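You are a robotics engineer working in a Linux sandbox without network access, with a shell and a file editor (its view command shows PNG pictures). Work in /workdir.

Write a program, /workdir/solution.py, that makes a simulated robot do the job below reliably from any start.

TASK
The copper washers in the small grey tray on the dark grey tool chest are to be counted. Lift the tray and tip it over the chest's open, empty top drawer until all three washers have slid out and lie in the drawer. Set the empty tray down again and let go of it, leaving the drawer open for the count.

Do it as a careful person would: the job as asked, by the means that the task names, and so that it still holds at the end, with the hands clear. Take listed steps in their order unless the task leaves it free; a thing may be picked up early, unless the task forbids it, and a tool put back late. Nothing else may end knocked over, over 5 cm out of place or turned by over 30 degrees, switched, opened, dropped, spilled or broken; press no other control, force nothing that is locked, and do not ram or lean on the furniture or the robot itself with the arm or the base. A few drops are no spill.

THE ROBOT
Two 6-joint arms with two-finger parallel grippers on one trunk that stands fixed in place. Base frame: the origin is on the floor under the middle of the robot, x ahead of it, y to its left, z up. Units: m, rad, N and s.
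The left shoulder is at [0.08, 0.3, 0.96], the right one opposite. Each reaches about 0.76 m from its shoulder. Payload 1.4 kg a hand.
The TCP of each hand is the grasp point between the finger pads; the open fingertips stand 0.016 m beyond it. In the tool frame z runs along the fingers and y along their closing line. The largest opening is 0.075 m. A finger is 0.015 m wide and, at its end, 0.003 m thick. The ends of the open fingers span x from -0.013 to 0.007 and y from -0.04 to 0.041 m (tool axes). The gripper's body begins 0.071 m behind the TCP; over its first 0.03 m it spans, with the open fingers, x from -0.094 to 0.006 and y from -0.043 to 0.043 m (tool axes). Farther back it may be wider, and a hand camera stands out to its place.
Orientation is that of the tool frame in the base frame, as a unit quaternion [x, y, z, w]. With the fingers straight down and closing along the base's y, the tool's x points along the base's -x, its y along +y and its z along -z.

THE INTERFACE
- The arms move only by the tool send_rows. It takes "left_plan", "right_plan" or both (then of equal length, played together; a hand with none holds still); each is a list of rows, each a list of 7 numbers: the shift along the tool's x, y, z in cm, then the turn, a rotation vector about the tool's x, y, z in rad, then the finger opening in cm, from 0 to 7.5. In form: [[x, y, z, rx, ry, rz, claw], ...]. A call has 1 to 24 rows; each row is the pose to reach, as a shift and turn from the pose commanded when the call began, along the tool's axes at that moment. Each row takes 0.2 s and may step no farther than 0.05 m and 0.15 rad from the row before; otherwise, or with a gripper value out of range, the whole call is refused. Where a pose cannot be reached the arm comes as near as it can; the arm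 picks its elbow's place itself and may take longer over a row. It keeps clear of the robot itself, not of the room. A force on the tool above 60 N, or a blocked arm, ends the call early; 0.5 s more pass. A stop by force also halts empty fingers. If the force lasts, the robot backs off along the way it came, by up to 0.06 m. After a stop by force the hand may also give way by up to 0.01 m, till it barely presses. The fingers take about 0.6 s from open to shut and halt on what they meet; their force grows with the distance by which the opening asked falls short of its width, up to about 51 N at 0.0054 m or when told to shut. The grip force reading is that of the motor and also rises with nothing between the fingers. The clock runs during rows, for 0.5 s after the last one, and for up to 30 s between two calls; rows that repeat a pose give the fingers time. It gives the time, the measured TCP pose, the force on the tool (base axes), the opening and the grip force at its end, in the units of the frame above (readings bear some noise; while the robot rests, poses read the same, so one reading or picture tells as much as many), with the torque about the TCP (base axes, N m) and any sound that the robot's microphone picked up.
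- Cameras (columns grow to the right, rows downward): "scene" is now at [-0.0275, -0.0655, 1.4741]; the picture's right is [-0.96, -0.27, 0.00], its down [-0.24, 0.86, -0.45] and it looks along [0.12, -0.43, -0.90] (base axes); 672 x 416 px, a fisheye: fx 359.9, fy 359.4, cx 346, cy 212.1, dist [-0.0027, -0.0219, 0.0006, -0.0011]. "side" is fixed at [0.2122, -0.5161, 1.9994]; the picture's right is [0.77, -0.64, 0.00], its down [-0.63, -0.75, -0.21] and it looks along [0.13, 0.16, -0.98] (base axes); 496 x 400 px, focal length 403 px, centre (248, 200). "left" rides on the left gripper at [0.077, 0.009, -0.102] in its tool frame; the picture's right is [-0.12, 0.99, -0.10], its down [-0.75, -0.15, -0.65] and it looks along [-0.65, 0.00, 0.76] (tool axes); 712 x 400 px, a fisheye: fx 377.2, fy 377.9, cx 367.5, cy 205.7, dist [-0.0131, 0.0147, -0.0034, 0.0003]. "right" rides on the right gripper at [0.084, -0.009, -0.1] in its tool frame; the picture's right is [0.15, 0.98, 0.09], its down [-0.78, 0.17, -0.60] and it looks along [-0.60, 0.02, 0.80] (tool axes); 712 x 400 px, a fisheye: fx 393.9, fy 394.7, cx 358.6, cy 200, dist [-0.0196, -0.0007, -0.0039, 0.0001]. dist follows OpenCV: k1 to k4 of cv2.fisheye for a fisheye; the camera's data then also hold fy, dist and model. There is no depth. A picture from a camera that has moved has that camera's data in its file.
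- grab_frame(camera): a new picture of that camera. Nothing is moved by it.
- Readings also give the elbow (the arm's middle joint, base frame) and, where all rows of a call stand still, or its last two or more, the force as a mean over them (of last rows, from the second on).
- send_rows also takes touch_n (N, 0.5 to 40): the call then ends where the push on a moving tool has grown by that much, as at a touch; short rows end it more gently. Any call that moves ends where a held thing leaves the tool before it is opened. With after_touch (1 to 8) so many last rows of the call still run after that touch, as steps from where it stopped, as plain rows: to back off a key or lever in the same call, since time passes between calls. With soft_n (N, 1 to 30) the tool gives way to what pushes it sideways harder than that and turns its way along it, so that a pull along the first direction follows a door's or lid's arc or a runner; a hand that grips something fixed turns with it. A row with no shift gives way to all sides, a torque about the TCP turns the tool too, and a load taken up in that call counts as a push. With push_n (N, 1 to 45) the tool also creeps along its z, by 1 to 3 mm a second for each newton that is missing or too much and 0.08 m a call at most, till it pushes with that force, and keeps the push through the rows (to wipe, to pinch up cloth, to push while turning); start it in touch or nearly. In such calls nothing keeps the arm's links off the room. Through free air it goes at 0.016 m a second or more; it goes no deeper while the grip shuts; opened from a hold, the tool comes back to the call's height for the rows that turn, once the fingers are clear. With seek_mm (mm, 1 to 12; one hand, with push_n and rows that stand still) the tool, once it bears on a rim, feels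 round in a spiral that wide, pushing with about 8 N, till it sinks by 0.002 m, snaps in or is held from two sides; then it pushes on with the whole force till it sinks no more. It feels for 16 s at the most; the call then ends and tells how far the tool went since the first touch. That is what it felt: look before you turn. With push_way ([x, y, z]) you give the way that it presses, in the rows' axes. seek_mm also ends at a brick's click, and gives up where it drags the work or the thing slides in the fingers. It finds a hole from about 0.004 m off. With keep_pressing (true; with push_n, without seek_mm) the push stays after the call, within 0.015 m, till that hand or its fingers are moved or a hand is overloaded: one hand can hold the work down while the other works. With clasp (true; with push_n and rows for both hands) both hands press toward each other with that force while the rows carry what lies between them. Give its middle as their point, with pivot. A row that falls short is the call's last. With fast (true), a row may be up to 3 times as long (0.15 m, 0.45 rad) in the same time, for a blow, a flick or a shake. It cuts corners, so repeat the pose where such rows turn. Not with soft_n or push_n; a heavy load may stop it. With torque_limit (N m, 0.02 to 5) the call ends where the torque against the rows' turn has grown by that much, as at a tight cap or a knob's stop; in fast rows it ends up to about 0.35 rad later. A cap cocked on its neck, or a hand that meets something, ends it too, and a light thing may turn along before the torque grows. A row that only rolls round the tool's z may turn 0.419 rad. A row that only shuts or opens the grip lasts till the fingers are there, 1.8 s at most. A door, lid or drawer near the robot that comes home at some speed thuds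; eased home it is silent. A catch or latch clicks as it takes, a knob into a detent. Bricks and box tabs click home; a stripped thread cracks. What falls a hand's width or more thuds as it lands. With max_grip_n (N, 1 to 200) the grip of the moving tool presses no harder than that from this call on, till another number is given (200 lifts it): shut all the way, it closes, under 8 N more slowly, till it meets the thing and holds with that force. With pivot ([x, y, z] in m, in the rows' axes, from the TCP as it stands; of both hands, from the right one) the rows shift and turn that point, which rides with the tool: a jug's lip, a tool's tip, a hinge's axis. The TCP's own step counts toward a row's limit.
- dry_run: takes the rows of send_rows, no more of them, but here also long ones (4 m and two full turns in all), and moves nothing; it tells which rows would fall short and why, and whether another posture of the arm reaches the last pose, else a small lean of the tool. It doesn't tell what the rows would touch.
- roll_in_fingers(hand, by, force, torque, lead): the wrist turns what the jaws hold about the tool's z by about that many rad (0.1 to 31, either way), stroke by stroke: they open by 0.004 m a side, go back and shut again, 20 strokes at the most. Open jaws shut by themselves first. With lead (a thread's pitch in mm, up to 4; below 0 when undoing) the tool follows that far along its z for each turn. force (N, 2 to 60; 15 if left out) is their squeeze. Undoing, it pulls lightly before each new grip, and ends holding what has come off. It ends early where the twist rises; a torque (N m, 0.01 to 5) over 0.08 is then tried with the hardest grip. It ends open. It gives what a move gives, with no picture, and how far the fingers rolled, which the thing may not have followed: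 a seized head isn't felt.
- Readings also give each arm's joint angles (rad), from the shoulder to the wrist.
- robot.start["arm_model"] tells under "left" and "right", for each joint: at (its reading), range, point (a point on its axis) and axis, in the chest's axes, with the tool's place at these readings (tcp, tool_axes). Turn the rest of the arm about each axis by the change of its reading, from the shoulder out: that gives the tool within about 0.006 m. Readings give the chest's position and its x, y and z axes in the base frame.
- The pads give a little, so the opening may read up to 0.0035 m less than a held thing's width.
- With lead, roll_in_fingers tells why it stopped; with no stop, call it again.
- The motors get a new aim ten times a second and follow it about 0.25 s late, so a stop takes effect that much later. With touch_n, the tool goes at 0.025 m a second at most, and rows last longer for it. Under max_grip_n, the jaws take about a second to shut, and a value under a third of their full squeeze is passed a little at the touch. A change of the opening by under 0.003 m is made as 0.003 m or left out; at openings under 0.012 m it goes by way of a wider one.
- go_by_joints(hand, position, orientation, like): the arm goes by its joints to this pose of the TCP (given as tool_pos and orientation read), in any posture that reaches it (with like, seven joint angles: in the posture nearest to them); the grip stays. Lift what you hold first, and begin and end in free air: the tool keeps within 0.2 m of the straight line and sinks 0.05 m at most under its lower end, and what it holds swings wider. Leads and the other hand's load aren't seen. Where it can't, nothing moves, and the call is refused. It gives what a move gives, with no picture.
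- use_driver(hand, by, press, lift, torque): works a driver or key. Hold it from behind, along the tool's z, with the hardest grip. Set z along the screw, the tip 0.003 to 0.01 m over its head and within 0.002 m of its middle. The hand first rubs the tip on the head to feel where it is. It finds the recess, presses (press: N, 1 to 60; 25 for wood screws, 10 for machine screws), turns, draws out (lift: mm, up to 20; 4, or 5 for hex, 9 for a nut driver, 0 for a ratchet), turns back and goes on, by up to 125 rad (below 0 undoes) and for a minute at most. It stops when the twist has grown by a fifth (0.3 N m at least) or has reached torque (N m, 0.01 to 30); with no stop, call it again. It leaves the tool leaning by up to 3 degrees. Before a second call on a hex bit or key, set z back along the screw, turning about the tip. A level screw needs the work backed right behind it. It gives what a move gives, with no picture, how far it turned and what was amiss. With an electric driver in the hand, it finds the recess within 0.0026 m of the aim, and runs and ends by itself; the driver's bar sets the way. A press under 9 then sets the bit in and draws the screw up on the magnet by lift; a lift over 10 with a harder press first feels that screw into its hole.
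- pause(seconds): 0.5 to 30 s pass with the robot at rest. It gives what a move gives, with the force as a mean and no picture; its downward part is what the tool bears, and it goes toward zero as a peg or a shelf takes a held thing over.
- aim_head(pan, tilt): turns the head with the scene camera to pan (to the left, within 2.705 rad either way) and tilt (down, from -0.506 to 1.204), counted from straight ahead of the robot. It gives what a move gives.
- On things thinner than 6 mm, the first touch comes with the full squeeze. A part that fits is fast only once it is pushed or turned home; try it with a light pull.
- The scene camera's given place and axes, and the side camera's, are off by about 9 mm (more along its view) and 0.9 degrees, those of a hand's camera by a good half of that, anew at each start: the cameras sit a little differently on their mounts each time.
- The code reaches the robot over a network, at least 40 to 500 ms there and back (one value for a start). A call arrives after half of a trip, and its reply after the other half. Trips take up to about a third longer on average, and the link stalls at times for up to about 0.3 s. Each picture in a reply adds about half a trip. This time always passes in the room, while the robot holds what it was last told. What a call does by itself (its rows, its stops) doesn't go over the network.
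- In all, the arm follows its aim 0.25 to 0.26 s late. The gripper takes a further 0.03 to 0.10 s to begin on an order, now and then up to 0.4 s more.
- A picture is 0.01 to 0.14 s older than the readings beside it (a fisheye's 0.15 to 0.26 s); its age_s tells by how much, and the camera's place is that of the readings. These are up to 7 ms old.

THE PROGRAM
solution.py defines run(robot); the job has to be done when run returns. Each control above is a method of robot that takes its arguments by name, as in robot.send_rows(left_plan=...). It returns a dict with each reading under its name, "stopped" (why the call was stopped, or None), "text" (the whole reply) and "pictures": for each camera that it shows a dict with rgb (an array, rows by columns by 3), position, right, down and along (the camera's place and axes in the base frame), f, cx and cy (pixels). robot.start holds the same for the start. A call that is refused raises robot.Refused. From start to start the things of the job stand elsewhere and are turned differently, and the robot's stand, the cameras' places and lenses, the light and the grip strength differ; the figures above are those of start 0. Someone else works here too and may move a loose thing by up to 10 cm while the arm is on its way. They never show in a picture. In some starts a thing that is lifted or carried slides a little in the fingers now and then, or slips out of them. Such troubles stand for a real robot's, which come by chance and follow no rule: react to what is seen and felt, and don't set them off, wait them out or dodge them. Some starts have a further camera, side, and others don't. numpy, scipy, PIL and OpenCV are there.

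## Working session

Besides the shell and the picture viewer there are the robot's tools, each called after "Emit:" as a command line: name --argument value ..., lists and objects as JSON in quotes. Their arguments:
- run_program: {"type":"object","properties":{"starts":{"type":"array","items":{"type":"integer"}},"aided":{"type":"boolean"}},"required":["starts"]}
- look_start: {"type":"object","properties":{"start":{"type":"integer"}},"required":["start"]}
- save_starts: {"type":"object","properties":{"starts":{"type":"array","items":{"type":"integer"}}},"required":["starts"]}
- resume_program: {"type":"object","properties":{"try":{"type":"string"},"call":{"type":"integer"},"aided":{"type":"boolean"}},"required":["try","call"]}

Start 0 reads:
clock: 0.0
left_tool_pos: [0.3978, 0.2999, 0.886]
left_orientation: [0.004, 1.0, 0.003, 0.003]
left_force: [-0.1, 0.1, 0.1]
left_moment: [0.01, -0.02, -0.01]
left_finger_gap: 0.0751
left_grasp_force: 0.0
left_joint angles: [0.003, 0.464, 0.0, 1.627, 1.047, 1.578, -0.005]
left_elbow: [0.1978, 0.299, 1.1961]
right_tool_pos: [0.3936, -0.3001, 0.8845]
right_orientation: [-0.005, 1.0, -0.004, -0.006]
right_force: [-0.2, -0.4, 0.3]
right_moment: [-0.01, 0.0, 0.01]
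right_finger_gap: 0.0751
right_grasp_force: 0.0
right_joint angles: [0.003, 0.466, 0.0, 1.632, 1.054, 1.58, -0.005]
right_elbow: [0.199, -0.299, 1.1961]
chest position: [0.0, -0.0, 0.9601]
chest axes: [[1.0, 0.0, 0.0], [0.0, 1.0, 0.0], [0.0, 0.0, 1.0]]
head pan, tilt: [-1.297, 1.11]
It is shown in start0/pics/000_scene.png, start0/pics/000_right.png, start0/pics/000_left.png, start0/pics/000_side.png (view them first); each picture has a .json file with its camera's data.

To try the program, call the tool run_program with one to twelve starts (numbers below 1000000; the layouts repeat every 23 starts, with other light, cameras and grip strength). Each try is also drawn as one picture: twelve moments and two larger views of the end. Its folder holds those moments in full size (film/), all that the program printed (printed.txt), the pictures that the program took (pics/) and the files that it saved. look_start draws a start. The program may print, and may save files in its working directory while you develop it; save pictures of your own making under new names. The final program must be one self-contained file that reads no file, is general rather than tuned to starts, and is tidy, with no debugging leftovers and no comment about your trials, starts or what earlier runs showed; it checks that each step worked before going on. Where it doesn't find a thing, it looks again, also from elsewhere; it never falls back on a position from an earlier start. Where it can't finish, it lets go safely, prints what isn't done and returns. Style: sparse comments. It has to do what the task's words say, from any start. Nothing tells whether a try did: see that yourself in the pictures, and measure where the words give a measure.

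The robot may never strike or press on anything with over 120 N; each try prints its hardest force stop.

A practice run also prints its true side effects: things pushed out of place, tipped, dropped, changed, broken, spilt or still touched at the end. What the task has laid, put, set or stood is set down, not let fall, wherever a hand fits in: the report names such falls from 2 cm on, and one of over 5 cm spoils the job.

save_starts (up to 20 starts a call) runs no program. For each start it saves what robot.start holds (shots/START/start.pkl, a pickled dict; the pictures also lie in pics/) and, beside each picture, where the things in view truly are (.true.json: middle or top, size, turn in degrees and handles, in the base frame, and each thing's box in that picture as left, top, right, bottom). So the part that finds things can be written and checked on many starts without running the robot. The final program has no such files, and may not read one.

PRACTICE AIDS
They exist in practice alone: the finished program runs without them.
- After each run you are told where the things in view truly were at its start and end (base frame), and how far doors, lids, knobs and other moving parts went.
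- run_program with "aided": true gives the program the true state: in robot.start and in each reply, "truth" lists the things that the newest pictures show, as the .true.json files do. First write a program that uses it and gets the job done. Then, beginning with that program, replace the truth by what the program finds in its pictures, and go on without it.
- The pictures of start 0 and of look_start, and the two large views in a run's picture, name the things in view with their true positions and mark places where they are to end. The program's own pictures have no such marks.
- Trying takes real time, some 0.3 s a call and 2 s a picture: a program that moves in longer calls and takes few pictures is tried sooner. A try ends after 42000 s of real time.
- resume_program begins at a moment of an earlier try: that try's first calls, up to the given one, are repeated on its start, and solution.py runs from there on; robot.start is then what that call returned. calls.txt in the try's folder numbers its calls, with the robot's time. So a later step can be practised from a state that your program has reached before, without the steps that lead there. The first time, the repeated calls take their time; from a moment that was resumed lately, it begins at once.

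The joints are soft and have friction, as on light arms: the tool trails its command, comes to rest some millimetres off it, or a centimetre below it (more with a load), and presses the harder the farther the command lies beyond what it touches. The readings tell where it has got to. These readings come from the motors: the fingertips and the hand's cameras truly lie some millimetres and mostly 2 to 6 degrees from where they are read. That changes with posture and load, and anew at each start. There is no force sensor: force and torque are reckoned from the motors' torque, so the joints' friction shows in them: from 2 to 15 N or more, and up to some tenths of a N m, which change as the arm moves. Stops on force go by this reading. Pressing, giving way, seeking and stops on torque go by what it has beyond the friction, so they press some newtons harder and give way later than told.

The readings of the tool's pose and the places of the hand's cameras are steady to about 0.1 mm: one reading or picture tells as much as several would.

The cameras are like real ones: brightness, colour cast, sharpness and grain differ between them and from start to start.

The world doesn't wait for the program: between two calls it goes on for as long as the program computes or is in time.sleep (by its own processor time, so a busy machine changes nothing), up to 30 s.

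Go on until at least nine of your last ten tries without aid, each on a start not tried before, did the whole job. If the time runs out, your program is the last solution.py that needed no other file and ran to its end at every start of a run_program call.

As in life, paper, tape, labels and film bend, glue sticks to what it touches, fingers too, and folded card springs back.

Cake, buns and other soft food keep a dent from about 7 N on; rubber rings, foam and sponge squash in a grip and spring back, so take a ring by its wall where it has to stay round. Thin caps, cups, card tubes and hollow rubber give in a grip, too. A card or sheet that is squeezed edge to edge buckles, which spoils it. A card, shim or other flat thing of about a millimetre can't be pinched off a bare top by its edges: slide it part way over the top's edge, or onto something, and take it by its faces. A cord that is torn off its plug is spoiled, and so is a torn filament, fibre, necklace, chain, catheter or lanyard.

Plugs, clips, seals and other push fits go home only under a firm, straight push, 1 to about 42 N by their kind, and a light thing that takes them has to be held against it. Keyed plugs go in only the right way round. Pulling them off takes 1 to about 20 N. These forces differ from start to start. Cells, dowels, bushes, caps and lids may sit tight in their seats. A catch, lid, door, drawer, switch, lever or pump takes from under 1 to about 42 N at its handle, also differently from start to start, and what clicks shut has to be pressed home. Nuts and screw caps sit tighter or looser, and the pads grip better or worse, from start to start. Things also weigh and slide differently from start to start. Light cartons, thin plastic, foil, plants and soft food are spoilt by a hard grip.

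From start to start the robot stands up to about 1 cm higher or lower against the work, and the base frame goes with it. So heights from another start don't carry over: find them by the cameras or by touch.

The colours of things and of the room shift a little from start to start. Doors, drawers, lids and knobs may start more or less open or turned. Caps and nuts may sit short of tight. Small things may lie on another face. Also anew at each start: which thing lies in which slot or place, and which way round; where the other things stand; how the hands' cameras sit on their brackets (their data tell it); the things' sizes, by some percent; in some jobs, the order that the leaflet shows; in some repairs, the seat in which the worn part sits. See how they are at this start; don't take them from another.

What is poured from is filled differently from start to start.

```bash
cd /workdir && ls -laR . | head -50 && for f in start0/pics/*.json; do echo $f; cat $f; echo; done; nproc; python3 -V; pip list 2>/dev/null
```

```text
.:
total 16
drwxr-xr-x  4 agent agent 4096 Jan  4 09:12 .
drwxr-xr-x 22 root  root  4096 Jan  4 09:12 ..
drwxr-xr-x  2 agent agent 4096 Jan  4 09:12 pics
drwxr-xr-x  3 agent agent 4096 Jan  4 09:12 start0

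./pics:
total 8
drwxr-xr-x 2 agent agent 4096 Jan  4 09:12 .
drwxr-xr-x 4 agent agent 4096 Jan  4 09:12 ..

./start0:
total 12
drwxr-xr-x 3 agent agent 4096 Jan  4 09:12 .
drwxr-xr-x 4 agent agent 4096 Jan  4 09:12 ..
drwxr-xr-x 2 agent agent 4096 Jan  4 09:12 pics

./start0/pics:
total 1592
drwxr-xr-x 2 agent agent   4096 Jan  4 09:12 .
drwxr-xr-x 3 agent agent   4096 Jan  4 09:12 ..
-rw-r--r-- 1 agent agent    275 Jan  1  1970 000_left.json
-rw-r--r-- 1 agent agent 365014 Jan  1  1970 000_left.png
-rw-r--r-- 1 agent agent    277 Jan  1  1970 000_right.json
-rw-r--r-- 1 agent agent 422099 Jan  1  1970 000_right.png
-rw-r--r-- 1 agent agent    279 Jan  1  1970 000_scene.json
-rw-r--r-- 1 agent agent 482746 Jan  1  1970 000_scene.png
-rw-r--r-- 1 agent agent    199 Jan  1  1970 000_side.json
-rw-r--r-- 1 agent agent 324827 Jan  1  1970 000_side.png
start0/pics/000_left.json
{"position": [0.3207, 0.3076, 0.9884], "right": [0.1262, 0.9865, 0.1044], "down": [0.7439, -0.1637, 0.648], "along": [0.6563, -0.0042, -0.7545], "f": 377.2, "cx": 367.5, "cy": 205.7, "fy": 377.9, "dist": [-0.0131, 0.0147, -0.0034, 0.0003], "model": "fisheye", "age_s": 0.171}
start0/pics/000_right.json
{"position": [0.3102, -0.3088, 0.9862], "right": [-0.1637, 0.982, -0.0944], "down": [0.7892, 0.1878, 0.5848], "along": [0.5919, 0.0212, -0.8057], "f": 393.9, "cx": 358.6, "cy": 200.0, "fy": 394.7, "dist": [-0.0196, -0.0007, -0.0039, 0.0001], "model": "fisheye", "age_s": 0.227}
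start0/pics/000_scene.json
{"position": [-0.0275, -0.0655, 1.4741], "right": [-0.9625, -0.2714, 0.0], "down": [-0.2431, 0.8618, -0.4452], "along": [0.1208, -0.4285, -0.8954], "f": 359.9, "cx": 346.0, "cy": 212.1, "fy": 359.4, "dist": [-0.0027, -0.0219, 0.0006, -0.0011], "model": "fisheye", "age_s": 0.224}
start0/pics/000_side.json
{"position": [0.2122, -0.5161, 1.9994], "right": [0.7669, -0.6417, 0.0], "down": [-0.6279, -0.7504, -0.2066], "along": [0.1326, 0.1585, -0.9784], "f": 402.6, "cx": 248.0, "cy": 200.0, "age_s": 0.033}
2
Python 3.13.15
```

View /workdir/start0/pics/000_scene.png

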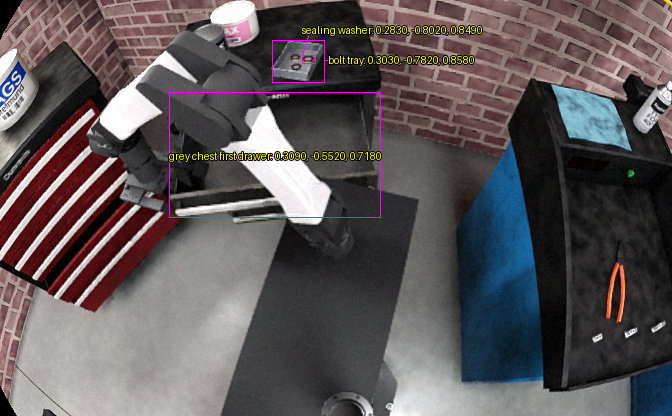

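View /workdir/start0/pics/000_right.png

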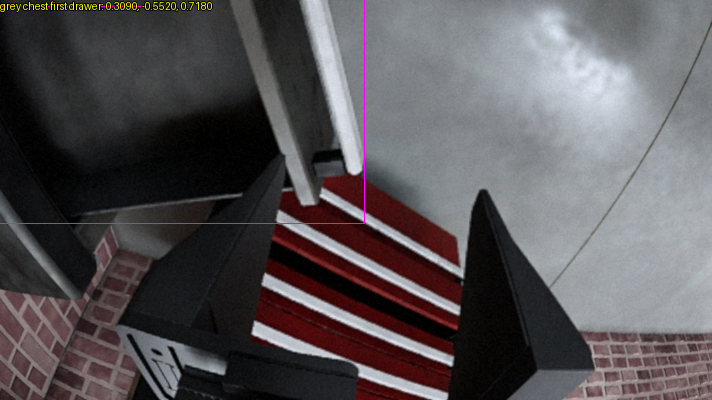

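View /workdir/start0/pics/000_left.png

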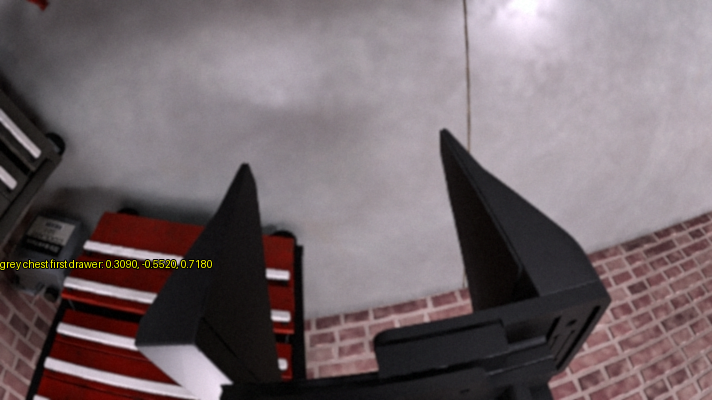

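View /workdir/start0/pics/000_side.png

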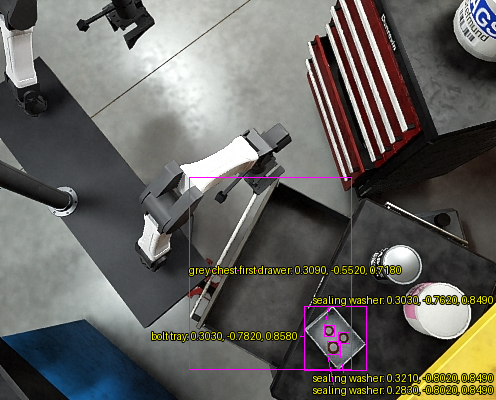

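Emit:
save_starts --starts '[0,1,2,3,4,5,6,7,8,9,10,11,12,13,14,15,16,17,18,19]'

```text
shots/0: start.pkl, pics/000_scene.true.json, pics/000_right.true.json, pics/000_left.true.json, pics/000_side.true.json
shots/1: start.pkl, pics/000_scene.true.json, pics/000_right.true.json, pics/000_left.true.json, pics/000_side.true.json
shots/2: start.pkl, pics/000_scene.true.json, pics/000_right.true.json, pics/000_left.true.json, pics/000_side.true.json
shots/3: start.pkl, pics/000_scene.true.json, pics/000_right.true.json, pics/000_left.true.json, pics/000_side.true.json
shots/4: start.pkl, pics/000_scene.true.json, pics/000_right.true.json, pics/000_left.true.json, pics/000_side.true.json
shots/5: start.pkl, pics/000_scene.true.json, pics/000_right.true.json, pics/000_left.true.json, pics/000_side.true.json
shots/6: start.pkl, pics/000_scene.true.json, pics/000_right.true.json, pics/000_left.true.json, pics/000_side.true.json
shots/7: start.pkl, pics/000_scene.true.json, pics/000_right.true.json, pics/000_left.true.json, pics/000_side.true.json
shots/8: start.pkl, pics/000_scene.true.json, pics/000_right.true.json, pics/000_left.true.json, pics/000_side.true.json
shots/9: start.pkl, pics/000_scene.true.json, pics/000_right.true.json, pics/000_left.true.json, pics/000_side.true.json
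shots/10: start.pkl, pics/000_scene.true.json, pics/000_right.true.json, pics/000_left.true.json, pics/000_side.true.json
shots/11: start.pkl, pics/000_scene.true.json, pics/000_right.true.json, pics/000_left.true.json, pics/000_side.true.json
shots/12: start.pkl, pics/000_scene.true.json, pics/000_right.true.json, pics/000_left.true.json, pics/000_side.true.json
shots/13: start.pkl, pics/000_scene.true.json, pics/000_right.true.json, pics/000_left.true.json, pics/000_side.true.json
shots/14: start.pkl, pics/000_scene.true.json, pics/000_right.true.json, pics/000_left.true.json, pics/000_side.true.json
shots/15: start.pkl, pics/000_scene.true.json, pics/000_right.true.json, pics/000_left.true.json, pics/000_side.true.json
shots/16: start.pkl, pics/000_scene.true.json, pics/000_right.true.json, pics/000_left.true.json, pics/000_side.true.json
shots/17: start.pkl, pics/000_scene.true.json, pics/000_right.true.json, pics/000_left.true.json, pics/000_side.true.json
shots/18: start.pkl, pics/000_scene.true.json, pics/000_right.true.json, pics/000_left.true.json, pics/000_side.true.json
shots/19: start.pkl, pics/000_scene.true.json, pics/000_right.true.json, pics/000_left.true.json, pics/000_side.true.json
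```

```bash
cd /workdir && ls shots/0 shots/0/pics; cat shots/0/pics/*.true.json; python3 -c "
import pickle
d=pickle.load(open('shots/0/start.pkl','rb'))
for k,v in d.items():
    if k=='pictures':
        for c,p in v.items(): print(c,{a:(b if a!='rgb' else b.shape) for a,b in p.items()})
    else: print(repr(k),repr(v))
"; python3 -c "import cv2,scipy,numpy;print(cv2.__version__,scipy.__version__,numpy.__version__)"; python3 -c "import matplotlib" ; python3 -c "import torch"; python3 -c "import sklearn"; which gcc g++ cc; free -g
```

```text
shots/0:
pics
start.pkl

shots/0/pics:
000_left.json
000_left.png
000_left.true.json
000_right.json
000_right.png
000_right.true.json
000_scene.json
000_scene.png
000_scene.true.json
000_side.json
000_side.png
000_side.true.json
{"time_s": 0.0, "things": [{"name": "bolt tray", "centre": [0.303, -0.782, 0.858], "size": [0.13, 0.1, 0.03], "yaw": -90.0, "tilt": 0, "foot_top_z": [0.843, 0.873]}, {"name": "grey chest first drawer inside", "top": [0.324, -0.59, 0.692], "size": [0.476, 0.3], "yaw": -158.0}, {"name": "sealing washer", "centre": [0.303, -0.762, 0.849], "size": [0.029, 0.029, 0.003], "yaw": -90.0, "tilt": 0, "foot_top_z": [0.847, 0.85]}, {"name": "sealing washer", "centre": [0.321, -0.802, 0.849], "size": [0.029, 0.029, 0.003], "yaw": -90.0, "tilt": 0, "foot_top_z": [0.847, 0.85]}, {"name": "sealing washer", "centre": [0.283, -0.802, 0.849], "size": [0.035, 0.035, 0.003], "yaw": -90.0, "tilt": 0, "foot_top_z": [0.847, 0.85]}, {"name": "grey chest first drawer", "centre": [0.309, -0.552, 0.718], "handles": [[0.245, -0.396, 0.763]], "moves": "slides", "axis": [-0.38, 0.93, 0.0], "now": 0.262, "shut_open": [0.0, 0.312], "box": [-61, 219, -28, 306]}]}{"time_s": 0.0, "things": [{"name": "bolt tray", "centre": [0.303, -0.782, 0.858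], "size": [0.13, 0.1, 0.03], "yaw": -90.0, "tilt": 0, "foot_top_z": [0.843, 0.873]}, {"name": "grey chest first drawer inside", "top": [0.324, -0.59, 0.692], "size": [0.476, 0.3], "yaw": -158.0}, {"name": "sealing washer", "centre": [0.303, -0.762, 0.849], "size": [0.029, 0.029, 0.003], "yaw": -90.0, "tilt": 0, "foot_top_z": [0.847, 0.85]}, {"name": "sealing washer", "centre": [0.321, -0.802, 0.849], "size": [0.029, 0.029, 0.003], "yaw": -90.0, "tilt": 0, "foot_top_z": [0.847, 0.85]}, {"name": "sealing washer", "centre": [0.283, -0.802, 0.849], "size": [0.035, 0.035, 0.003], "yaw": -90.0, "tilt": 0, "foot_top_z": [0.847, 0.85]}, {"name": "grey chest first drawer", "centre": [0.309, -0.552, 0.718], "handles": [[0.245, -0.396, 0.763]], "moves": "slides", "axis": [-0.38, 0.93, 0.0], "now": 0.262, "shut_open": [0.0, 0.312], "box": [-73, -232, 364, 223]}]}{"time_s": 0.0, "things": [{"name": "bolt tray", "centre": [0.303, -0.782, 0.858], "size": [0.13, 0.1, 0.03], "yaw": -90.0, "tilt": 0, "foot_top_z": [0.843, 0.873], "box": [272, 40, 324, 82]}, {"name": "grey chest first drawer inside", "top": [0.324, -0.59, 0.692], "size": [0.476, 0.3], "yaw": -158.0}, {"name": "sealing washer", "centre": [0.303, -0.762, 0.849], "size": [0.029, 0.029, 0.003], "yaw": -90.0, "tilt": 0, "foot_top_z": [0.847, 0.85]}, {"name": "sealing washer", "centre": [0.321, -0.802, 0.849], "size": [0.029, 0.029, 0.003], "yaw": -90.0, "tilt": 0, "foot_top_z": [0.847, 0.85]}, {"name": "sealing washer", "centre": [0.283, -0.802, 0.849], "size": [0.035, 0.035, 0.003], "yaw": -90.0, "tilt": 0, "foot_top_z": [0.847, 0.85], "box": [302, 55, 315, 63]}, {"name": "grey chest first drawer", "centre": [0.309, -0.552, 0.718], "handles": [[0.245, -0.396, 0.763]], "moves": "slides", "axis": [-0.38, 0.93, 0.0], "now": 0.262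, "shut_open": [0.0, 0.312], "box": [169, 92, 380, 217]}]}{"time_s": 0.0, "things": [{"name": "bolt tray", "centre": [0.303, -0.782, 0.858], "size": [0.13, 0.1, 0.03], "yaw": -90.0, "tilt": 0, "foot_top_z": [0.843, 0.873], "box": [304, 306, 366, 370]}, {"name": "grey chest first drawer inside", "top": [0.324, -0.59, 0.692], "size": [0.476, 0.3], "yaw": -158.0}, {"name": "sealing washer", "centre": [0.303, -0.762, 0.849], "size": [0.029, 0.029, 0.003], "yaw": -90.0, "tilt": 0, "foot_top_z": [0.847, 0.85], "box": [324, 325, 334, 336]}, {"name": "sealing washer", "centre": [0.321, -0.802, 0.849], "size": [0.029, 0.029, 0.003], "yaw": -90.0, "tilt": 0, "foot_top_z": [0.847, 0.85], "box": [338, 332, 349, 343]}, {"name": "sealing washer", "centre": [0.283, -0.802, 0.849], "size": [0.035, 0.035, 0.003], "yaw": -90.0, "tilt": 0, "foot_top_z": [0.847, 0.85], "box": [327, 341, 340, 354]}, {"name": "grey chest first drawer", "centre": [0.309, -0.552, 0.718], "handles": [[0.245, -0.396, 0.763]], "moves": "slides", "axis": [-0.38, 0.93, 0.0], "now": 0.262, "shut_open": [0.0, 0.312], "box": [189, 177, 351, 369]}]}'stopped' None
'text' 'clock: 0.0\nleft_tool_pos: [0.3978, 0.2999, 0.886]\nleft_orientation: [0.004, 1.0, 0.003, 0.003]\nleft_force: [-0.1, 0.1, 0.1]\nleft_moment: [0.01, -0.02, -0.01]\nleft_finger_gap: 0.0751\nleft_grasp_force: 0.0\nleft_joint angles: [0.003, 0.464, 0.0, 1.627, 1.047, 1.578, -0.005]\nleft_elbow: [0.1978, 0.299, 1.1961]\nright_tool_pos: [0.3936, -0.3001, 0.8845]\nright_orientation: [-0.005, 1.0, -0.004, -0.006]\nright_force: [-0.2, -0.4, 0.3]\nright_moment: [-0.01, 0.0, 0.01]\nright_finger_gap: 0.0751\nright_grasp_force: 0.0\nright_joint angles: [0.003, 0.466, 0.0, 1.632, 1.054, 1.58, -0.005]\nright_elbow: [0.199, -0.299, 1.1961]\nchest position: [0.0, -0.0,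 0.9601]\nchest axes: [[1.0, 0.0, 0.0], [0.0, 1.0, 0.0], [0.0, 0.0, 1.0]]\nhead pan, tilt: [-1.297, 1.11]'
'clock' 0.0
'left_tool_pos' [0.3978, 0.2999, 0.886]
'left_orientation' [0.004, 1.0, 0.003, 0.003]
'left_force' [-0.1, 0.1, 0.1]
'left_moment' [0.01, -0.02, -0.01]
'left_finger_gap' 0.0751
'left_grasp_force' 0.0
'left_joint angles' [0.003, 0.464, 0.0, 1.627, 1.047, 1.578, -0.005]
'left_elbow' [0.1978, 0.299, 1.1961]
'right_tool_pos' [0.3936, -0.3001, 0.8845]
'right_orientation' [-0.005, 1.0, -0.004, -0.006]
'right_force' [-0.2, -0.4, 0.3]
'right_moment' [-0.01, 0.0, 0.01]
'right_finger_gap' 0.0751
'right_grasp_force' 0.0
'right_joint angles' [0.003, 0.466, 0.0, 1.632, 1.054, 1.58, -0.005]
'right_elbow' [0.199, -0.299, 1.1961]
'chest position' [0.0, -0.0, 0.9601]
'chest axes' [[1.0, 0.0, 0.0], [0.0, 1.0, 0.0], [0.0, 0.0, 1.0]]
'head pan, tilt' [-1.297, 1.11]
scene {'position': array([-0.0275, -0.0655,  1.4741]), 'right': array([-0.9625, -0.2714,  0.    ]), 'down': array([-0.2431,  0.8618, -0.4452]), 'along': array([ 0.1208, -0.4285, -0.8954]), 'f': 359.9, 'cx': 346.0, 'cy': 212.1, 'fy': 359.4, 'dist': array([-0.0027, -0.0219,  0.0006, -0.0011]), 'model': 'fisheye', 'age_s': 0.224, 'rgb': (416, 672, 3)}
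right {'position': array([ 0.3102, -0.3088,  0.9862]), 'right': array([-0.1637,  0.982 , -0.0944]), 'down': array([0.7892, 0.1878, 0.5848]), 'along': array([ 0.5919,  0.0212, -0.8057]), 'f': 393.9, 'cx': 358.6, 'cy': 200.0, 'fy': 394.7, 'dist': array([-0.0196, -0.0007, -0.0039,  0.0001]), 'model': 'fisheye', 'age_s': 0.227, 'rgb': (400, 712, 3)}
left {'position': array([0.3207, 0.3076, 0.9884]), 'right': array([0.1262, 0.9865, 0.1044]), 'down': array([ 0.7439, -0.1637,  0.648 ]), 'along': array([ 0.6563, -0.0042, -0.7545]), 'f': 377.2, 'cx': 367.5, 'cy': 205.7, 'fy': 377.9, 'dist': array([-0.0131,  0.0147, -0.0034,  0.0003]), 'model': 'fisheye', 'age_s': 0.171, 'rgb': (400, 712, 3)}
side {'position': array([ 0.2122, -0.5161,  1.9994]), 'right': array([ 0.7669, -0.6417,  0.    ]), 'down': array([-0.6279, -0.7504, -0.2066]), 'along': array([ 0.1326,  0.1585, -0.9784]), 'f': 402.6, 'cx': 248.0, 'cy': 200.0, 'age_s': 0.033, 'rgb': (400, 496, 3)}
'arm_model' {'left': {'at': [0.00401, 0.46391, 0.0, 1.62577, 1.04685, 1.57743, -0.00524], 'range': [[-2.58309, 3.01942], [-1.53589, 2.05949], [0.0, 0.0], [0.03491, 3.05433], [-1.53589, 1.53589], [0.03491, 3.10669], [-2.05949, 2.05949]], 'point': [[0.06, 0.3, -0.0409], [0.08, 0.2999, 0.0], [0.08, 0.2999, 0.0], [0.1981, 0.2994, 0.2361], [0.4406, 0.2985, 0.1667], [0.4805, 0.2983, 0.0929], [0.4412, 0.2987, 0.0574]], 'axis': [[0.0, 0.0, -1.0], [0.004, 1.0, 0.0], [0.0, 0.0, 0.0], [0.004, 1.0, 0.0], [0.004, 1.0, 0.0], [1.0, -0.004, 0.0049], [-0.0049, -0.0067, 1.0]], 'slides': [False, False, False, False, False, False, False], 'tcp': [0.3978, 0.3, -0.0738], 'tool_axes': [[-0.9999, 0.0093, -0.0049], [0.0092, 0.9999, 0.0067], [0.0049, 0.0067, -1.0]]}, 'right': {'at': [0.00436, 0.4667, 0.0, 1.63223, 1.05488, 1.579, -0.00559], 'range': [[-2.58309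, 3.01942], [-1.53589, 2.05949], [0.0, 0.0], [0.03491, 3.05433], [-1.53589, 1.53589], [0.03491, 3.10669], [-2.05949, 2.05949]], 'point': [[0.06, -0.3, -0.0409], [0.08, -0.2999, 0.0], [0.08, -0.2999, 0.0], [0.1988, -0.2994, 0.2358], [0.4406, -0.2983, 0.1641], [0.4792, -0.2982, 0.0896], [0.4393, -0.2986, 0.0548]], 'axis': [[0.0, 0.0, 1.0], [-0.0044, 1.0, 0.0], [0.0, 0.0, 0.0], [-0.0044, 1.0, 0.0], [-0.0044, 1.0, 0.0], [-0.9999, -0.0044, 0.0123], [-0.0122, -0.0082, -0.9999]], 'slides': [False, False, False, False, False, False, False], 'tcp': [0.3937, -0.3001, -0.0756], 'tool_axes': [[-0.9999, -0.01, 0.0123], [-0.0101, 0.9999, -0.0081], [-0.0122, -0.0082, -0.9999]]}}
4.12.0 1.16.1 2.3.5
               total        used        free      shared  buff/cache   available
Mem:               3           0           3           0           0           3
Swap:              0           0           0Traceback (most recent call last):
  File "<string>", line 1, in <module>
    import matplotlib
ModuleNotFoundError: No module named 'matplotlib'
Traceback (most recent call last):
  File "<string>", line 1, in <module>
    import torch
ModuleNotFoundError: No module named 'torch'
Traceback (most recent call last):
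  File "<string>", line 1, in <module>
    import sklearn
ModuleNotFoundError: No module named 'sklearn'
which: no gcc in (/usr/local/sbin:/usr/local/bin:/usr/sbin:/usr/bin:/sbin:/bin)
which: no g++ in (/usr/local/sbin:/usr/local/bin:/usr/sbin:/usr/bin:/sbin:/bin)
which: no cc in (/usr/local/sbin:/usr/local/bin:/usr/sbin:/usr/bin:/sbin:/bin)
```

```bash
cd /workdir && mkdir -p dev && cat > dev/summ.py <<'E'
import json,pickle,sys,glob,os,numpy as np
for s in sorted(int(os.path.basename(p)) for p in glob.glob('shots/*')):
    d=pickle.load(open(f'shots/{s}/start.pkl','rb'))
    t=json.load(open(f'shots/{s}/pics/000_scene.true.json'))['things']
    g=lambda n:[x for x in t if x['name']==n]
    tr=g('bolt tray')[0];di=g('grey chest first drawer inside')[0];dr=g('grey chest first drawer')[0]
    print(s,'tray',tr['centre'],tr['size'],tr['yaw'],tr['foot_top_z'],'| in',di['top'],di['size'],di['yaw'],'| h',dr['handles'][0],dr['now'],list(d['pictures']),d['head pan, tilt'],d['chest position'][2],[x['name'] for x in t if x['name'] not in('bolt tray','grey chest first drawer inside','grey chest first drawer','sealing washer')],[x['size'][0] for x in g('sealing washer')])
E
python3 dev/summ.py
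python3 - <<'E'
import cv2,numpy as np
for k,rng in enumerate([range(0,6),range(6,12),range(12,18)]):
    ims=[]
    for s in rng:
        im=cv2.imread(f'/workdir/shots/{s}/pics/000_scene.png'); print(im.shape)
        im=cv2.resize(im,(672,416)); cv2.putText(im,str(s),(5,25),0,1,(0,255,0),2); ims.append(im)
    cv2.imwrite(f'/workdir/dev/m{k}.png',np.vstack([np.hstack(ims[i:i+2]) for i in (0,2,4)]))
E
```

```text
0 tray [0.303, -0.782, 0.858] [0.13, 0.1, 0.03] -90.0 [0.843, 0.873] | in [0.324, -0.59, 0.692] [0.476, 0.3] -158.0 | h [0.245, -0.396, 0.763] 0.262 ['scene', 'right', 'left', 'side'] [-1.297, 1.11] 0.9601 [] [0.029, 0.029, 0.035]
1 tray [0.411, 0.751, 0.861] [0.13, 0.1, 0.03] 45.0 [0.846, 0.876] | in [0.271, 0.607, 0.695] [0.476, 0.3] -23.0 | h [0.188, 0.414, 0.766] 0.2718 ['scene', 'right', 'left', 'side'] [1.508, 1.201] 0.9599 ['paste tin', 'balance weight', 'balancer main switch', 'grey chest second drawer', 'balance weight', 'pliers', 'wax tub', 'grey chest third drawer'] [0.029, 0.029, 0.035]
2 tray [0.681, -0.136, 0.853] [0.13, 0.1, 0.03] -5.0 [0.838, 0.868] | in [0.508, -0.113, 0.687] [0.476, 0.3] -73.0 | h [0.307, -0.174, 0.758] 0.2431 ['scene', 'right', 'left', 'side'] [0.218, 1.201] 0.96 ['paste tin', 'wax tub', 'red chest first drawer'] [0.029, 0.029, 0.035]
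3 tray [0.641, -0.03, 0.853] [0.13, 0.1, 0.03] -1.0 [0.838, 0.868] | in [0.419, -0.065, 0.687] [0.476, 0.3] -69.0 | h [0.223, -0.14, 0.758] 0.2934 ['scene', 'right', 'left', 'side'] [0.293, 0.965] 0.96 ['paste tin', 'wax tub'] [0.029, 0.029, 0.035]
4 tray [0.675, -0.04, 0.854] [0.13, 0.1, 0.03] 3.0 [0.839, 0.869] | in [0.514, -0.066, 0.688] [0.476, 0.3] -65.0 | h [0.324, -0.156, 0.759] 0.2298 ['scene', 'right', 'left', 'side'] [-0.03, 1.201] 0.96 ['paste tin', 'wax tub'] [0.029, 0.029, 0.035]
5 tray [0.705, -0.095, 0.846] [0.13, 0.1, 0.03] 6.0 [0.831, 0.861] | in [0.547, -0.051, 0.68] [0.476, 0.3] -62.0 | h [0.362, -0.149, 0.751] 0.22 ['scene', 'right', 'left', 'side'] [0.435, 0.864] 0.96 ['paste tin'] [0.029, 0.029, 0.035]
6 tray [0.299, -0.844, 0.862] [0.13, 0.1, 0.03] -97.0 [0.847, 0.877] | in [0.267, -0.605, 0.696] [0.476, 0.3] -165.0 | h [0.211, -0.402, 0.768] 0.308 ['scene', 'right', 'left', 'side'] [-1.567, 0.625] 0.9601 [] [0.029, 0.029, 0.035]
(416, 672, 3)
(416, 672, 3)
(416, 672, 3)
(416, 672, 3)
(416, 672, 3)
(416, 672, 3)
(416, 672, 3)
(416, 672, 3)
(416, 672, 3)
(416, 672, 3)
(416, 672, 3)
(416, 672, 3)
(416, 672, 3)
(416, 672, 3)
(416, 672, 3)
(416, 672, 3)
(416, 672, 3)
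(416, 672, 3)Traceback (most recent call last):
  File "/workdir/dev/summ.py", line 6, in <module>
    tr=g('bolt tray')[0];di=g('grey chest first drawer inside')[0];dr=g('grey chest first drawer')[0]
                                                                      ~~~~~~~~~~~~~~~~~~~~~~~~~~~~^^^
IndexError: list index out of range
```

View /workdir/dev/m0.png

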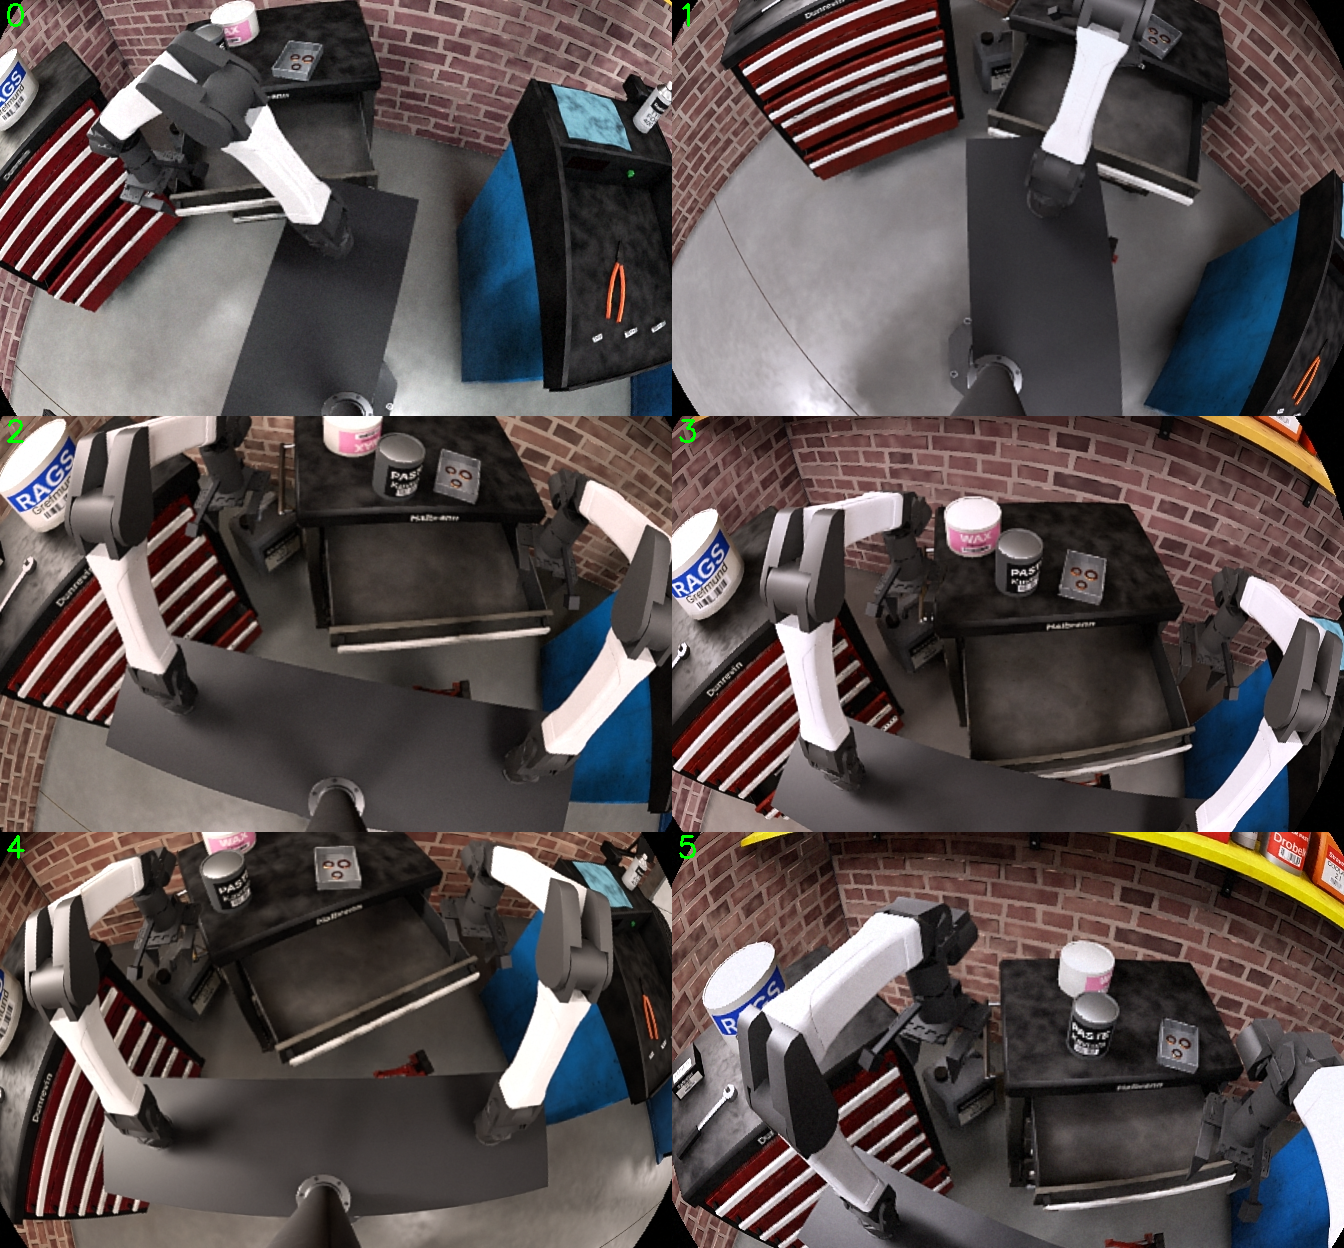

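Emit:
save_starts --starts '[20,21,22,23,24,25,26,27,28,29,30,31,32,33,34,35,36,37,38,39]'

```text
shots/20: start.pkl, pics/000_scene.true.json, pics/000_right.true.json, pics/000_left.true.json, pics/000_side.true.json
shots/21: start.pkl, pics/000_scene.true.json, pics/000_right.true.json, pics/000_left.true.json, pics/000_side.true.json
shots/22: start.pkl, pics/000_scene.true.json, pics/000_right.true.json, pics/000_left.true.json, pics/000_side.true.json
shots/23: start.pkl, pics/000_scene.true.json, pics/000_right.true.json, pics/000_left.true.json, pics/000_side.true.json
shots/24: start.pkl, pics/000_scene.true.json, pics/000_right.true.json, pics/000_left.true.json, pics/000_side.true.json
shots/25: start.pkl, pics/000_scene.true.json, pics/000_right.true.json, pics/000_left.true.json, pics/000_side.true.json
shots/26: start.pkl, pics/000_scene.true.json, pics/000_right.true.json, pics/000_left.true.json, pics/000_side.true.json
shots/27: start.pkl, pics/000_scene.true.json, pics/000_right.true.json, pics/000_left.true.json, pics/000_side.true.json
shots/28: start.pkl, pics/000_scene.true.json, pics/000_right.true.json, pics/000_left.true.json, pics/000_side.true.json
shots/29: start.pkl, pics/000_scene.true.json, pics/000_right.true.json, pics/000_left.true.json, pics/000_side.true.json
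shots/30: start.pkl, pics/000_scene.true.json, pics/000_right.true.json, pics/000_left.true.json, pics/000_side.true.json
shots/31: start.pkl, pics/000_scene.true.json, pics/000_right.true.json, pics/000_left.true.json, pics/000_side.true.json
shots/32: start.pkl, pics/000_scene.true.json, pics/000_right.true.json, pics/000_left.true.json, pics/000_side.true.json
shots/33: start.pkl, pics/000_scene.true.json, pics/000_right.true.json, pics/000_left.true.json, pics/000_side.true.json
shots/34: start.pkl, pics/000_scene.true.json, pics/000_right.true.json, pics/000_left.true.json, pics/000_side.true.json
shots/35: start.pkl, pics/000_scene.true.json, pics/000_right.true.json, pics/000_left.true.json, pics/000_side.true.json
shots/36: start.pkl, pics/000_scene.true.json, pics/000_right.true.json, pics/000_left.true.json, pics/000_side.true.json
shots/37: start.pkl, pics/000_scene.true.json, pics/000_right.true.json, pics/000_left.true.json, pics/000_side.true.json
shots/38: start.pkl, pics/000_scene.true.json, pics/000_right.true.json, pics/000_left.true.json, pics/000_side.true.json
shots/39: start.pkl, pics/000_scene.true.json, pics/000_right.true.json, pics/000_left.true.json, pics/000_side.true.json
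```

```bash
cd /workdir && cat > dev/summ.py <<'E'
import json,pickle,sys,glob,os,numpy as np
for s in sorted(int(os.path.basename(p)) for p in glob.glob('shots/*')):
    d=pickle.load(open(f'shots/{s}/start.pkl','rb'))
    t=json.load(open(f'shots/{s}/pics/000_scene.true.json'))['things']
    g=lambda n:([x for x in t if x['name']==n]+[{}])
    tr=g('bolt tray')[0];di=g('grey chest first drawer inside')[0];dr=g('grey chest first drawer')[0]
    print(s,'tray',tr.get('centre'),tr.get('size'),tr.get('yaw'),'| in',di.get('top'),di.get('size'),di.get('yaw'),'|',dr.get('now'),'side' in d['pictures'],d['head pan, tilt'],[x.get('size',[0])[0] for x in g('sealing washer')],g('paste tin')[0].get('centre'),g('paste tin')[0].get('size'),g('wax tub')[0].get('centre'),g('wax tub')[0].get('size'))
E
python3 dev/summ.py
```

```text
0 tray [0.303, -0.782, 0.858] [0.13, 0.1, 0.03] -90.0 | in [0.324, -0.59, 0.692] [0.476, 0.3] -158.0 | 0.262 True [-1.297, 1.11] [0.029, 0.029, 0.035, 0] None None None None
1 tray [0.411, 0.751, 0.861] [0.13, 0.1, 0.03] 45.0 | in [0.271, 0.607, 0.695] [0.476, 0.3] -23.0 | 0.2718 True [1.508, 1.201] [0.029, 0.029, 0.035, 0] [0.26, 0.86, 0.906] [0.097, 0.097, 0.12] [0.285, 1.046, 0.891] [0.138, 0.138, 0.09]
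2 tray [0.681, -0.136, 0.853] [0.13, 0.1, 0.03] -5.0 | in [0.508, -0.113, 0.687] [0.476, 0.3] -73.0 | 0.2431 True [0.218, 1.201] [0.029, 0.029, 0.035, 0] [0.614, 0.01, 0.898] [0.097, 0.097, 0.12] [0.755, 0.134, 0.883] [0.138, 0.138, 0.09]
3 tray [0.641, -0.03, 0.853] [0.13, 0.1, 0.03] -1.0 | in [0.419, -0.065, 0.687] [0.476, 0.3] -69.0 | 0.2934 True [0.293, 0.965] [0.029, 0.029, 0.035, 0] [0.593, 0.123, 0.898] [0.097, 0.097, 0.12] [0.708, 0.265, 0.883] [0.138, 0.138, 0.09]
4 tray [0.675, -0.04, 0.854] [0.13, 0.1, 0.03] 3.0 | in [0.514, -0.066, 0.688] [0.476, 0.3] -65.0 | 0.2298 True [-0.03, 1.201] [0.029, 0.029, 0.035, 0] [0.6, 0.209, 0.899] [0.097, 0.097, 0.12] [0.817, 0.245, 0.884] [0.138, 0.138, 0.09]
5 tray [0.705, -0.095, 0.846] [0.13, 0.1, 0.03] 6.0 | in [0.547, -0.051, 0.68] [0.476, 0.3] -62.0 | 0.22 True [0.435, 0.864] [0.029, 0.029, 0.035, 0] [0.624, 0.118, 0.891] [0.097, 0.097, 0.12] None None
6 tray [0.299, -0.844, 0.862] [0.13, 0.1, 0.03] -97.0 | in [0.267, -0.605, 0.696] [0.476, 0.3] -165.0 | 0.308 True [-1.567, 0.625] [0.029, 0.029, 0.035, 0] None None None None
7 tray [0.264, 0.798, 0.861] [0.13, 0.1, 0.03] 41.0 | in [0.092, 0.69, 0.695] [0.476, 0.3] -27.0 | None True [1.14, 1.089] [0.029, 0.029, 0.035, 0] None None None None
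8 tray [0.346, 0.708, 0.859] [0.13, 0.1, 0.03] 89.0 | in [0.355, 0.493, 0.693] [0.476, 0.3] 21.0 | 0.2863 True [0.593, 1.201] [0.029, 0.029, 0.035, 0] [0.092, 0.602, 0.904] [0.097, 0.097, 0.12] [0.068, 0.855, 0.889] [0.138, 0.138, 0.09]
9 tray [0.426, 0.72, 0.862] [0.13, 0.1, 0.03] 47.0 | in [0.313, 0.597, 0.696] [0.476, 0.3] -21.0 | 0.236 True [1.243, 0.801] [0.029, 0.029, 0.035, 0] [0.246, 0.821, 0.907] [0.097, 0.097, 0.12] [0.279, 1.034, 0.892] [0.138, 0.138, 0.09]
10 tray [0.676, -0.036, 0.849] [0.13, 0.1, 0.03] 0.0 | in [0.476, -0.05, 0.683] [0.476, 0.3] -68.0 | 0.2714 True [-0.49, 1.119] [0.029, 0.029, 0.035, 0] [0.601, 0.111, 0.894] [0.097, 0.097, 0.12] None None
11 tray [0.765, -0.228, 0.86] [0.13, 0.1, 0.03] -40.0 | in [0.683, -0.087, 0.694] [0.476, 0.3] -108.0 | 0.22 True [-0.335, 0.616] [0.029, 0.029, 0.035, 0] None None None None
12 tray [0.347, 0.816, 0.862] [0.13, 0.1, 0.03] 52.0 | in [0.249, 0.623, 0.696] [0.476, 0.3] -16.0 | 0.2837 True [0.721, 1.068] [0.029, 0.029, 0.035, 0] None None None None
13 tray [0.676, -0.043, 0.854] [0.13, 0.1, 0.03] 0.0 | in [0.506, 0.008, 0.688] [0.476, 0.3] -68.0 | 0.2382 True [-0.548, 0.908] [0.029, 0.029, 0.035, 0] [0.607, 0.138, 0.899] [0.097, 0.097, 0.12] [0.783, 0.277, 0.884] [0.138, 0.138, 0.09]
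14 tray [0.348, 0.798, 0.861] [0.13, 0.1, 0.03] 42.0 | in [0.263, 0.6, 0.695] [0.476, 0.3] -26.0 | 0.2972 True [1.206, 1.138] [0.029, 0.029, 0.035, 0] None None None None
15 tray [0.667, -0.163, 0.849] [0.13, 0.1, 0.03] -6.0 | in [0.459, -0.185, 0.683] [0.476, 0.3] -74.0 | 0.2752 True [-0.92, 1.201] [0.029, 0.029, 0.035, 0] [0.561, 0.031, 0.894] [0.097, 0.097, 0.12] None None
16 tray [0.636, -0.12, 0.852] [0.13, 0.1, 0.03] -7.0 | in [0.408, -0.131, 0.686] [0.476, 0.3] -75.0 | 0.2976 True [-0.843, 1.201] [0.029, 0.029, 0.035, 0] [0.586, 0.022, 0.897] [0.097, 0.097, 0.12] None None
17 tray [0.68, -0.046, 0.854] [0.13, 0.1, 0.03] -4.0 | in [0.45, -0.026, 0.688] [0.476, 0.3] -72.0 | 0.3045 True [0.559, 0.981] [0.029, 0.029, 0.035, 0] [0.648, 0.125, 0.899] [0.097, 0.097, 0.12] [0.819, 0.248, 0.884] [0.138, 0.138, 0.09]
18 tray [0.598, 0.019, 0.848] [0.13, 0.1, 0.03] 0.0 | in [0.404, -0.074, 0.682] [0.476, 0.3] -68.0 | 0.3076 True [-0.567, 1.117] [0.029, 0.029, 0.035, 0] [0.534, 0.237, 0.893] [0.097, 0.097, 0.12] None None
19 tray [0.706, -0.116, 0.852] [0.13, 0.1, 0.03] 2.0 | in [0.497, -0.098, 0.686] [0.476, 0.3] -66.0 | 0.2798 True [0.026, 0.929] [0.029, 0.029, 0.035, 0] None None None None
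20 tray [0.373, 0.72, 0.864] [0.13, 0.1, 0.03] 44.0 | in [0.269, 0.608, 0.698] [0.476, 0.3] -24.0 | 0.22 True [1.546, 1.07] [0.029, 0.029, 0.035, 0] [0.221, 0.832, 0.897] [0.097, 0.097, 0.12] [0.246, 1.028, 0.894] [0.138, 0.138, 0.09]
21 tray [0.235, -0.862, 0.858] [0.13, 0.1, 0.03] -93.0 | in [0.191, -0.635, 0.692] [0.476, 0.3] -161.0 | 0.2973 True [-0.85, 1.164] [0.029, 0.029, 0.035, 0] None None None None
22 tray [0.695, -0.041, 0.855] [0.13, 0.1, 0.03] 7.0 | in [0.525, -0.042, 0.689] [0.476, 0.3] -61.0 | 0.2367 True [0.354, 0.75] [0.029, 0.029, 0.035, 0] [0.561, 0.178, 0.9] [0.097, 0.097, 0.12] [0.745, 0.296, 0.885] [0.138, 0.138, 0.09]
23 tray [0.303, -0.782, 0.858] [0.13, 0.1, 0.03] -90.0 | in [0.324, -0.59, 0.692] [0.476, 0.3] -158.0 | 0.262 True [-1.34, 0.984] [0.029, 0.029, 0.035, 0] None None None None
24 tray [0.411, 0.751, 0.861] [0.13, 0.1, 0.03] 45.0 | in [0.271, 0.607, 0.695] [0.476, 0.3] -23.0 | 0.2718 True [1.714, 0.887] [0.029, 0.029, 0.035, 0] [0.26, 0.86, 0.906] [0.097, 0.097, 0.12] [0.285, 1.046, 0.891] [0.138, 0.138, 0.09]
25 tray [0.681, -0.136, 0.853] [0.13, 0.1, 0.03] -5.0 | in [0.508, -0.113, 0.687] [0.476, 0.3] -73.0 | 0.2431 True [-0.456, 0.698] [0.029, 0.029, 0.035, 0] [0.614, 0.01, 0.898] [0.097, 0.097, 0.12] [0.755, 0.134, 0.883] [0.138, 0.138, 0.09]
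26 tray [0.641, -0.03, 0.853] [0.13, 0.1, 0.03] -1.0 | in [0.419, -0.065, 0.687] [0.476, 0.3] -69.0 | 0.2934 True [-0.232, 1.196] [0.029, 0.029, 0.035, 0] [0.593, 0.123, 0.898] [0.097, 0.097, 0.12] [0.708, 0.265, 0.883] [0.138, 0.138, 0.09]
27 tray [0.675, -0.04, 0.854] [0.13, 0.1, 0.03] 3.0 | in [0.514, -0.066, 0.688] [0.476, 0.3] -65.0 | 0.2298 True [-0.248, 1.201] [0.029, 0.029, 0.035, 0] [0.6, 0.209, 0.899] [0.097, 0.097, 0.12] [0.817, 0.245, 0.884] [0.138, 0.138, 0.09]
28 tray [0.705, -0.095, 0.846] [0.13, 0.1, 0.03] 6.0 | in [0.547, -0.051, 0.68] [0.476, 0.3] -62.0 | 0.22 True [-0.483, 0.998] [0.029, 0.029, 0.035, 0] [0.624, 0.118, 0.891] [0.097, 0.097, 0.12] None None
29 tray [0.299, -0.844, 0.862] [0.13, 0.1, 0.03] -97.0 | in [0.267, -0.605, 0.696] [0.476, 0.3] -165.0 | 0.308 True [-0.663, 0.876] [0.029, 0.029, 0.035, 0] None None None None
30 tray [0.264, 0.798, 0.861] [0.13, 0.1, 0.03] 41.0 | in [0.092, 0.69, 0.695] [0.476, 0.3] -27.0 | None True [1.395, 0.754] [0.029, 0.029, 0.035, 0] None None None None
31 tray [0.346, 0.708, 0.859] [0.13, 0.1, 0.03] 89.0 | in [0.355, 0.493, 0.693] [0.476, 0.3] 21.0 | 0.2863 True [0.759, 1.114] [0.029, 0.029, 0.035, 0] [0.092, 0.602, 0.904] [0.097, 0.097, 0.12] [0.068, 0.855, 0.889] [0.138, 0.138, 0.09]
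32 tray [0.426, 0.72, 0.862] [0.13, 0.1, 0.03] 47.0 | in [0.313, 0.597, 0.696] [0.476, 0.3] -21.0 | 0.236 True [1.114, 1.08] [0.029, 0.029, 0.035, 0] [0.246, 0.821, 0.907] [0.097, 0.097, 0.12] [0.279, 1.034, 0.892] [0.138, 0.138, 0.09]
33 tray [0.676, -0.036, 0.849] [0.13, 0.1, 0.03] 0.0 | in [0.476, -0.05, 0.683] [0.476, 0.3] -68.0 | 0.2714 True [-0.574, 1.201] [0.029, 0.029, 0.035, 0] [0.601, 0.111, 0.894] [0.097, 0.097, 0.12] None None
34 tray [0.765, -0.228, 0.86] [0.13, 0.1, 0.03] -40.0 | in [0.683, -0.087, 0.694] [0.476, 0.3] -108.0 | 0.22 True [-0.019, 1.045] [0.029, 0.029, 0.035, 0] None None None None
35 tray [0.347, 0.816, 0.862] [0.13, 0.1, 0.03] 52.0 | in [0.249, 0.623, 0.696] [0.476, 0.3] -16.0 | 0.2837 True [1.021, 0.698] [0.029, 0.029, 0.035, 0] None None None None
36 tray [0.676, -0.043, 0.854] [0.13, 0.1, 0.03] 0.0 | in [0.506, 0.008, 0.688] [0.476, 0.3] -68.0 | 0.2382 True [-0.182, 0.892] [0.029, 0.029, 0.035, 0] [0.607, 0.138, 0.899] [0.097, 0.097, 0.12] [0.783, 0.277, 0.884] [0.138, 0.138, 0.09]
37 tray [0.348, 0.798, 0.861] [0.13, 0.1, 0.03] 42.0 | in [0.263, 0.6, 0.695] [0.476, 0.3] -26.0 | 0.2972 True [0.672, 1.201] [0.029, 0.029, 0.035, 0] None None None None
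38 tray [0.667, -0.163, 0.849] [0.13, 0.1, 0.03] -6.0 | in [0.459, -0.185, 0.683] [0.476, 0.3] -74.0 | 0.2752 True [-0.195, 1.129] [0.029, 0.029, 0.035, 0] [0.561, 0.031, 0.894] [0.097, 0.097, 0.12] None None
39 tray [0.636, -0.12, 0.852] [0.13, 0.1, 0.03] -7.0 | in [0.408, -0.131, 0.686] [0.476, 0.3] -75.0 | None True [-0.206, 0.803] [0.029, 0.029, 0.035, 0] [0.586, 0.022, 0.897] [0.097, 0.097, 0.12] None None
```

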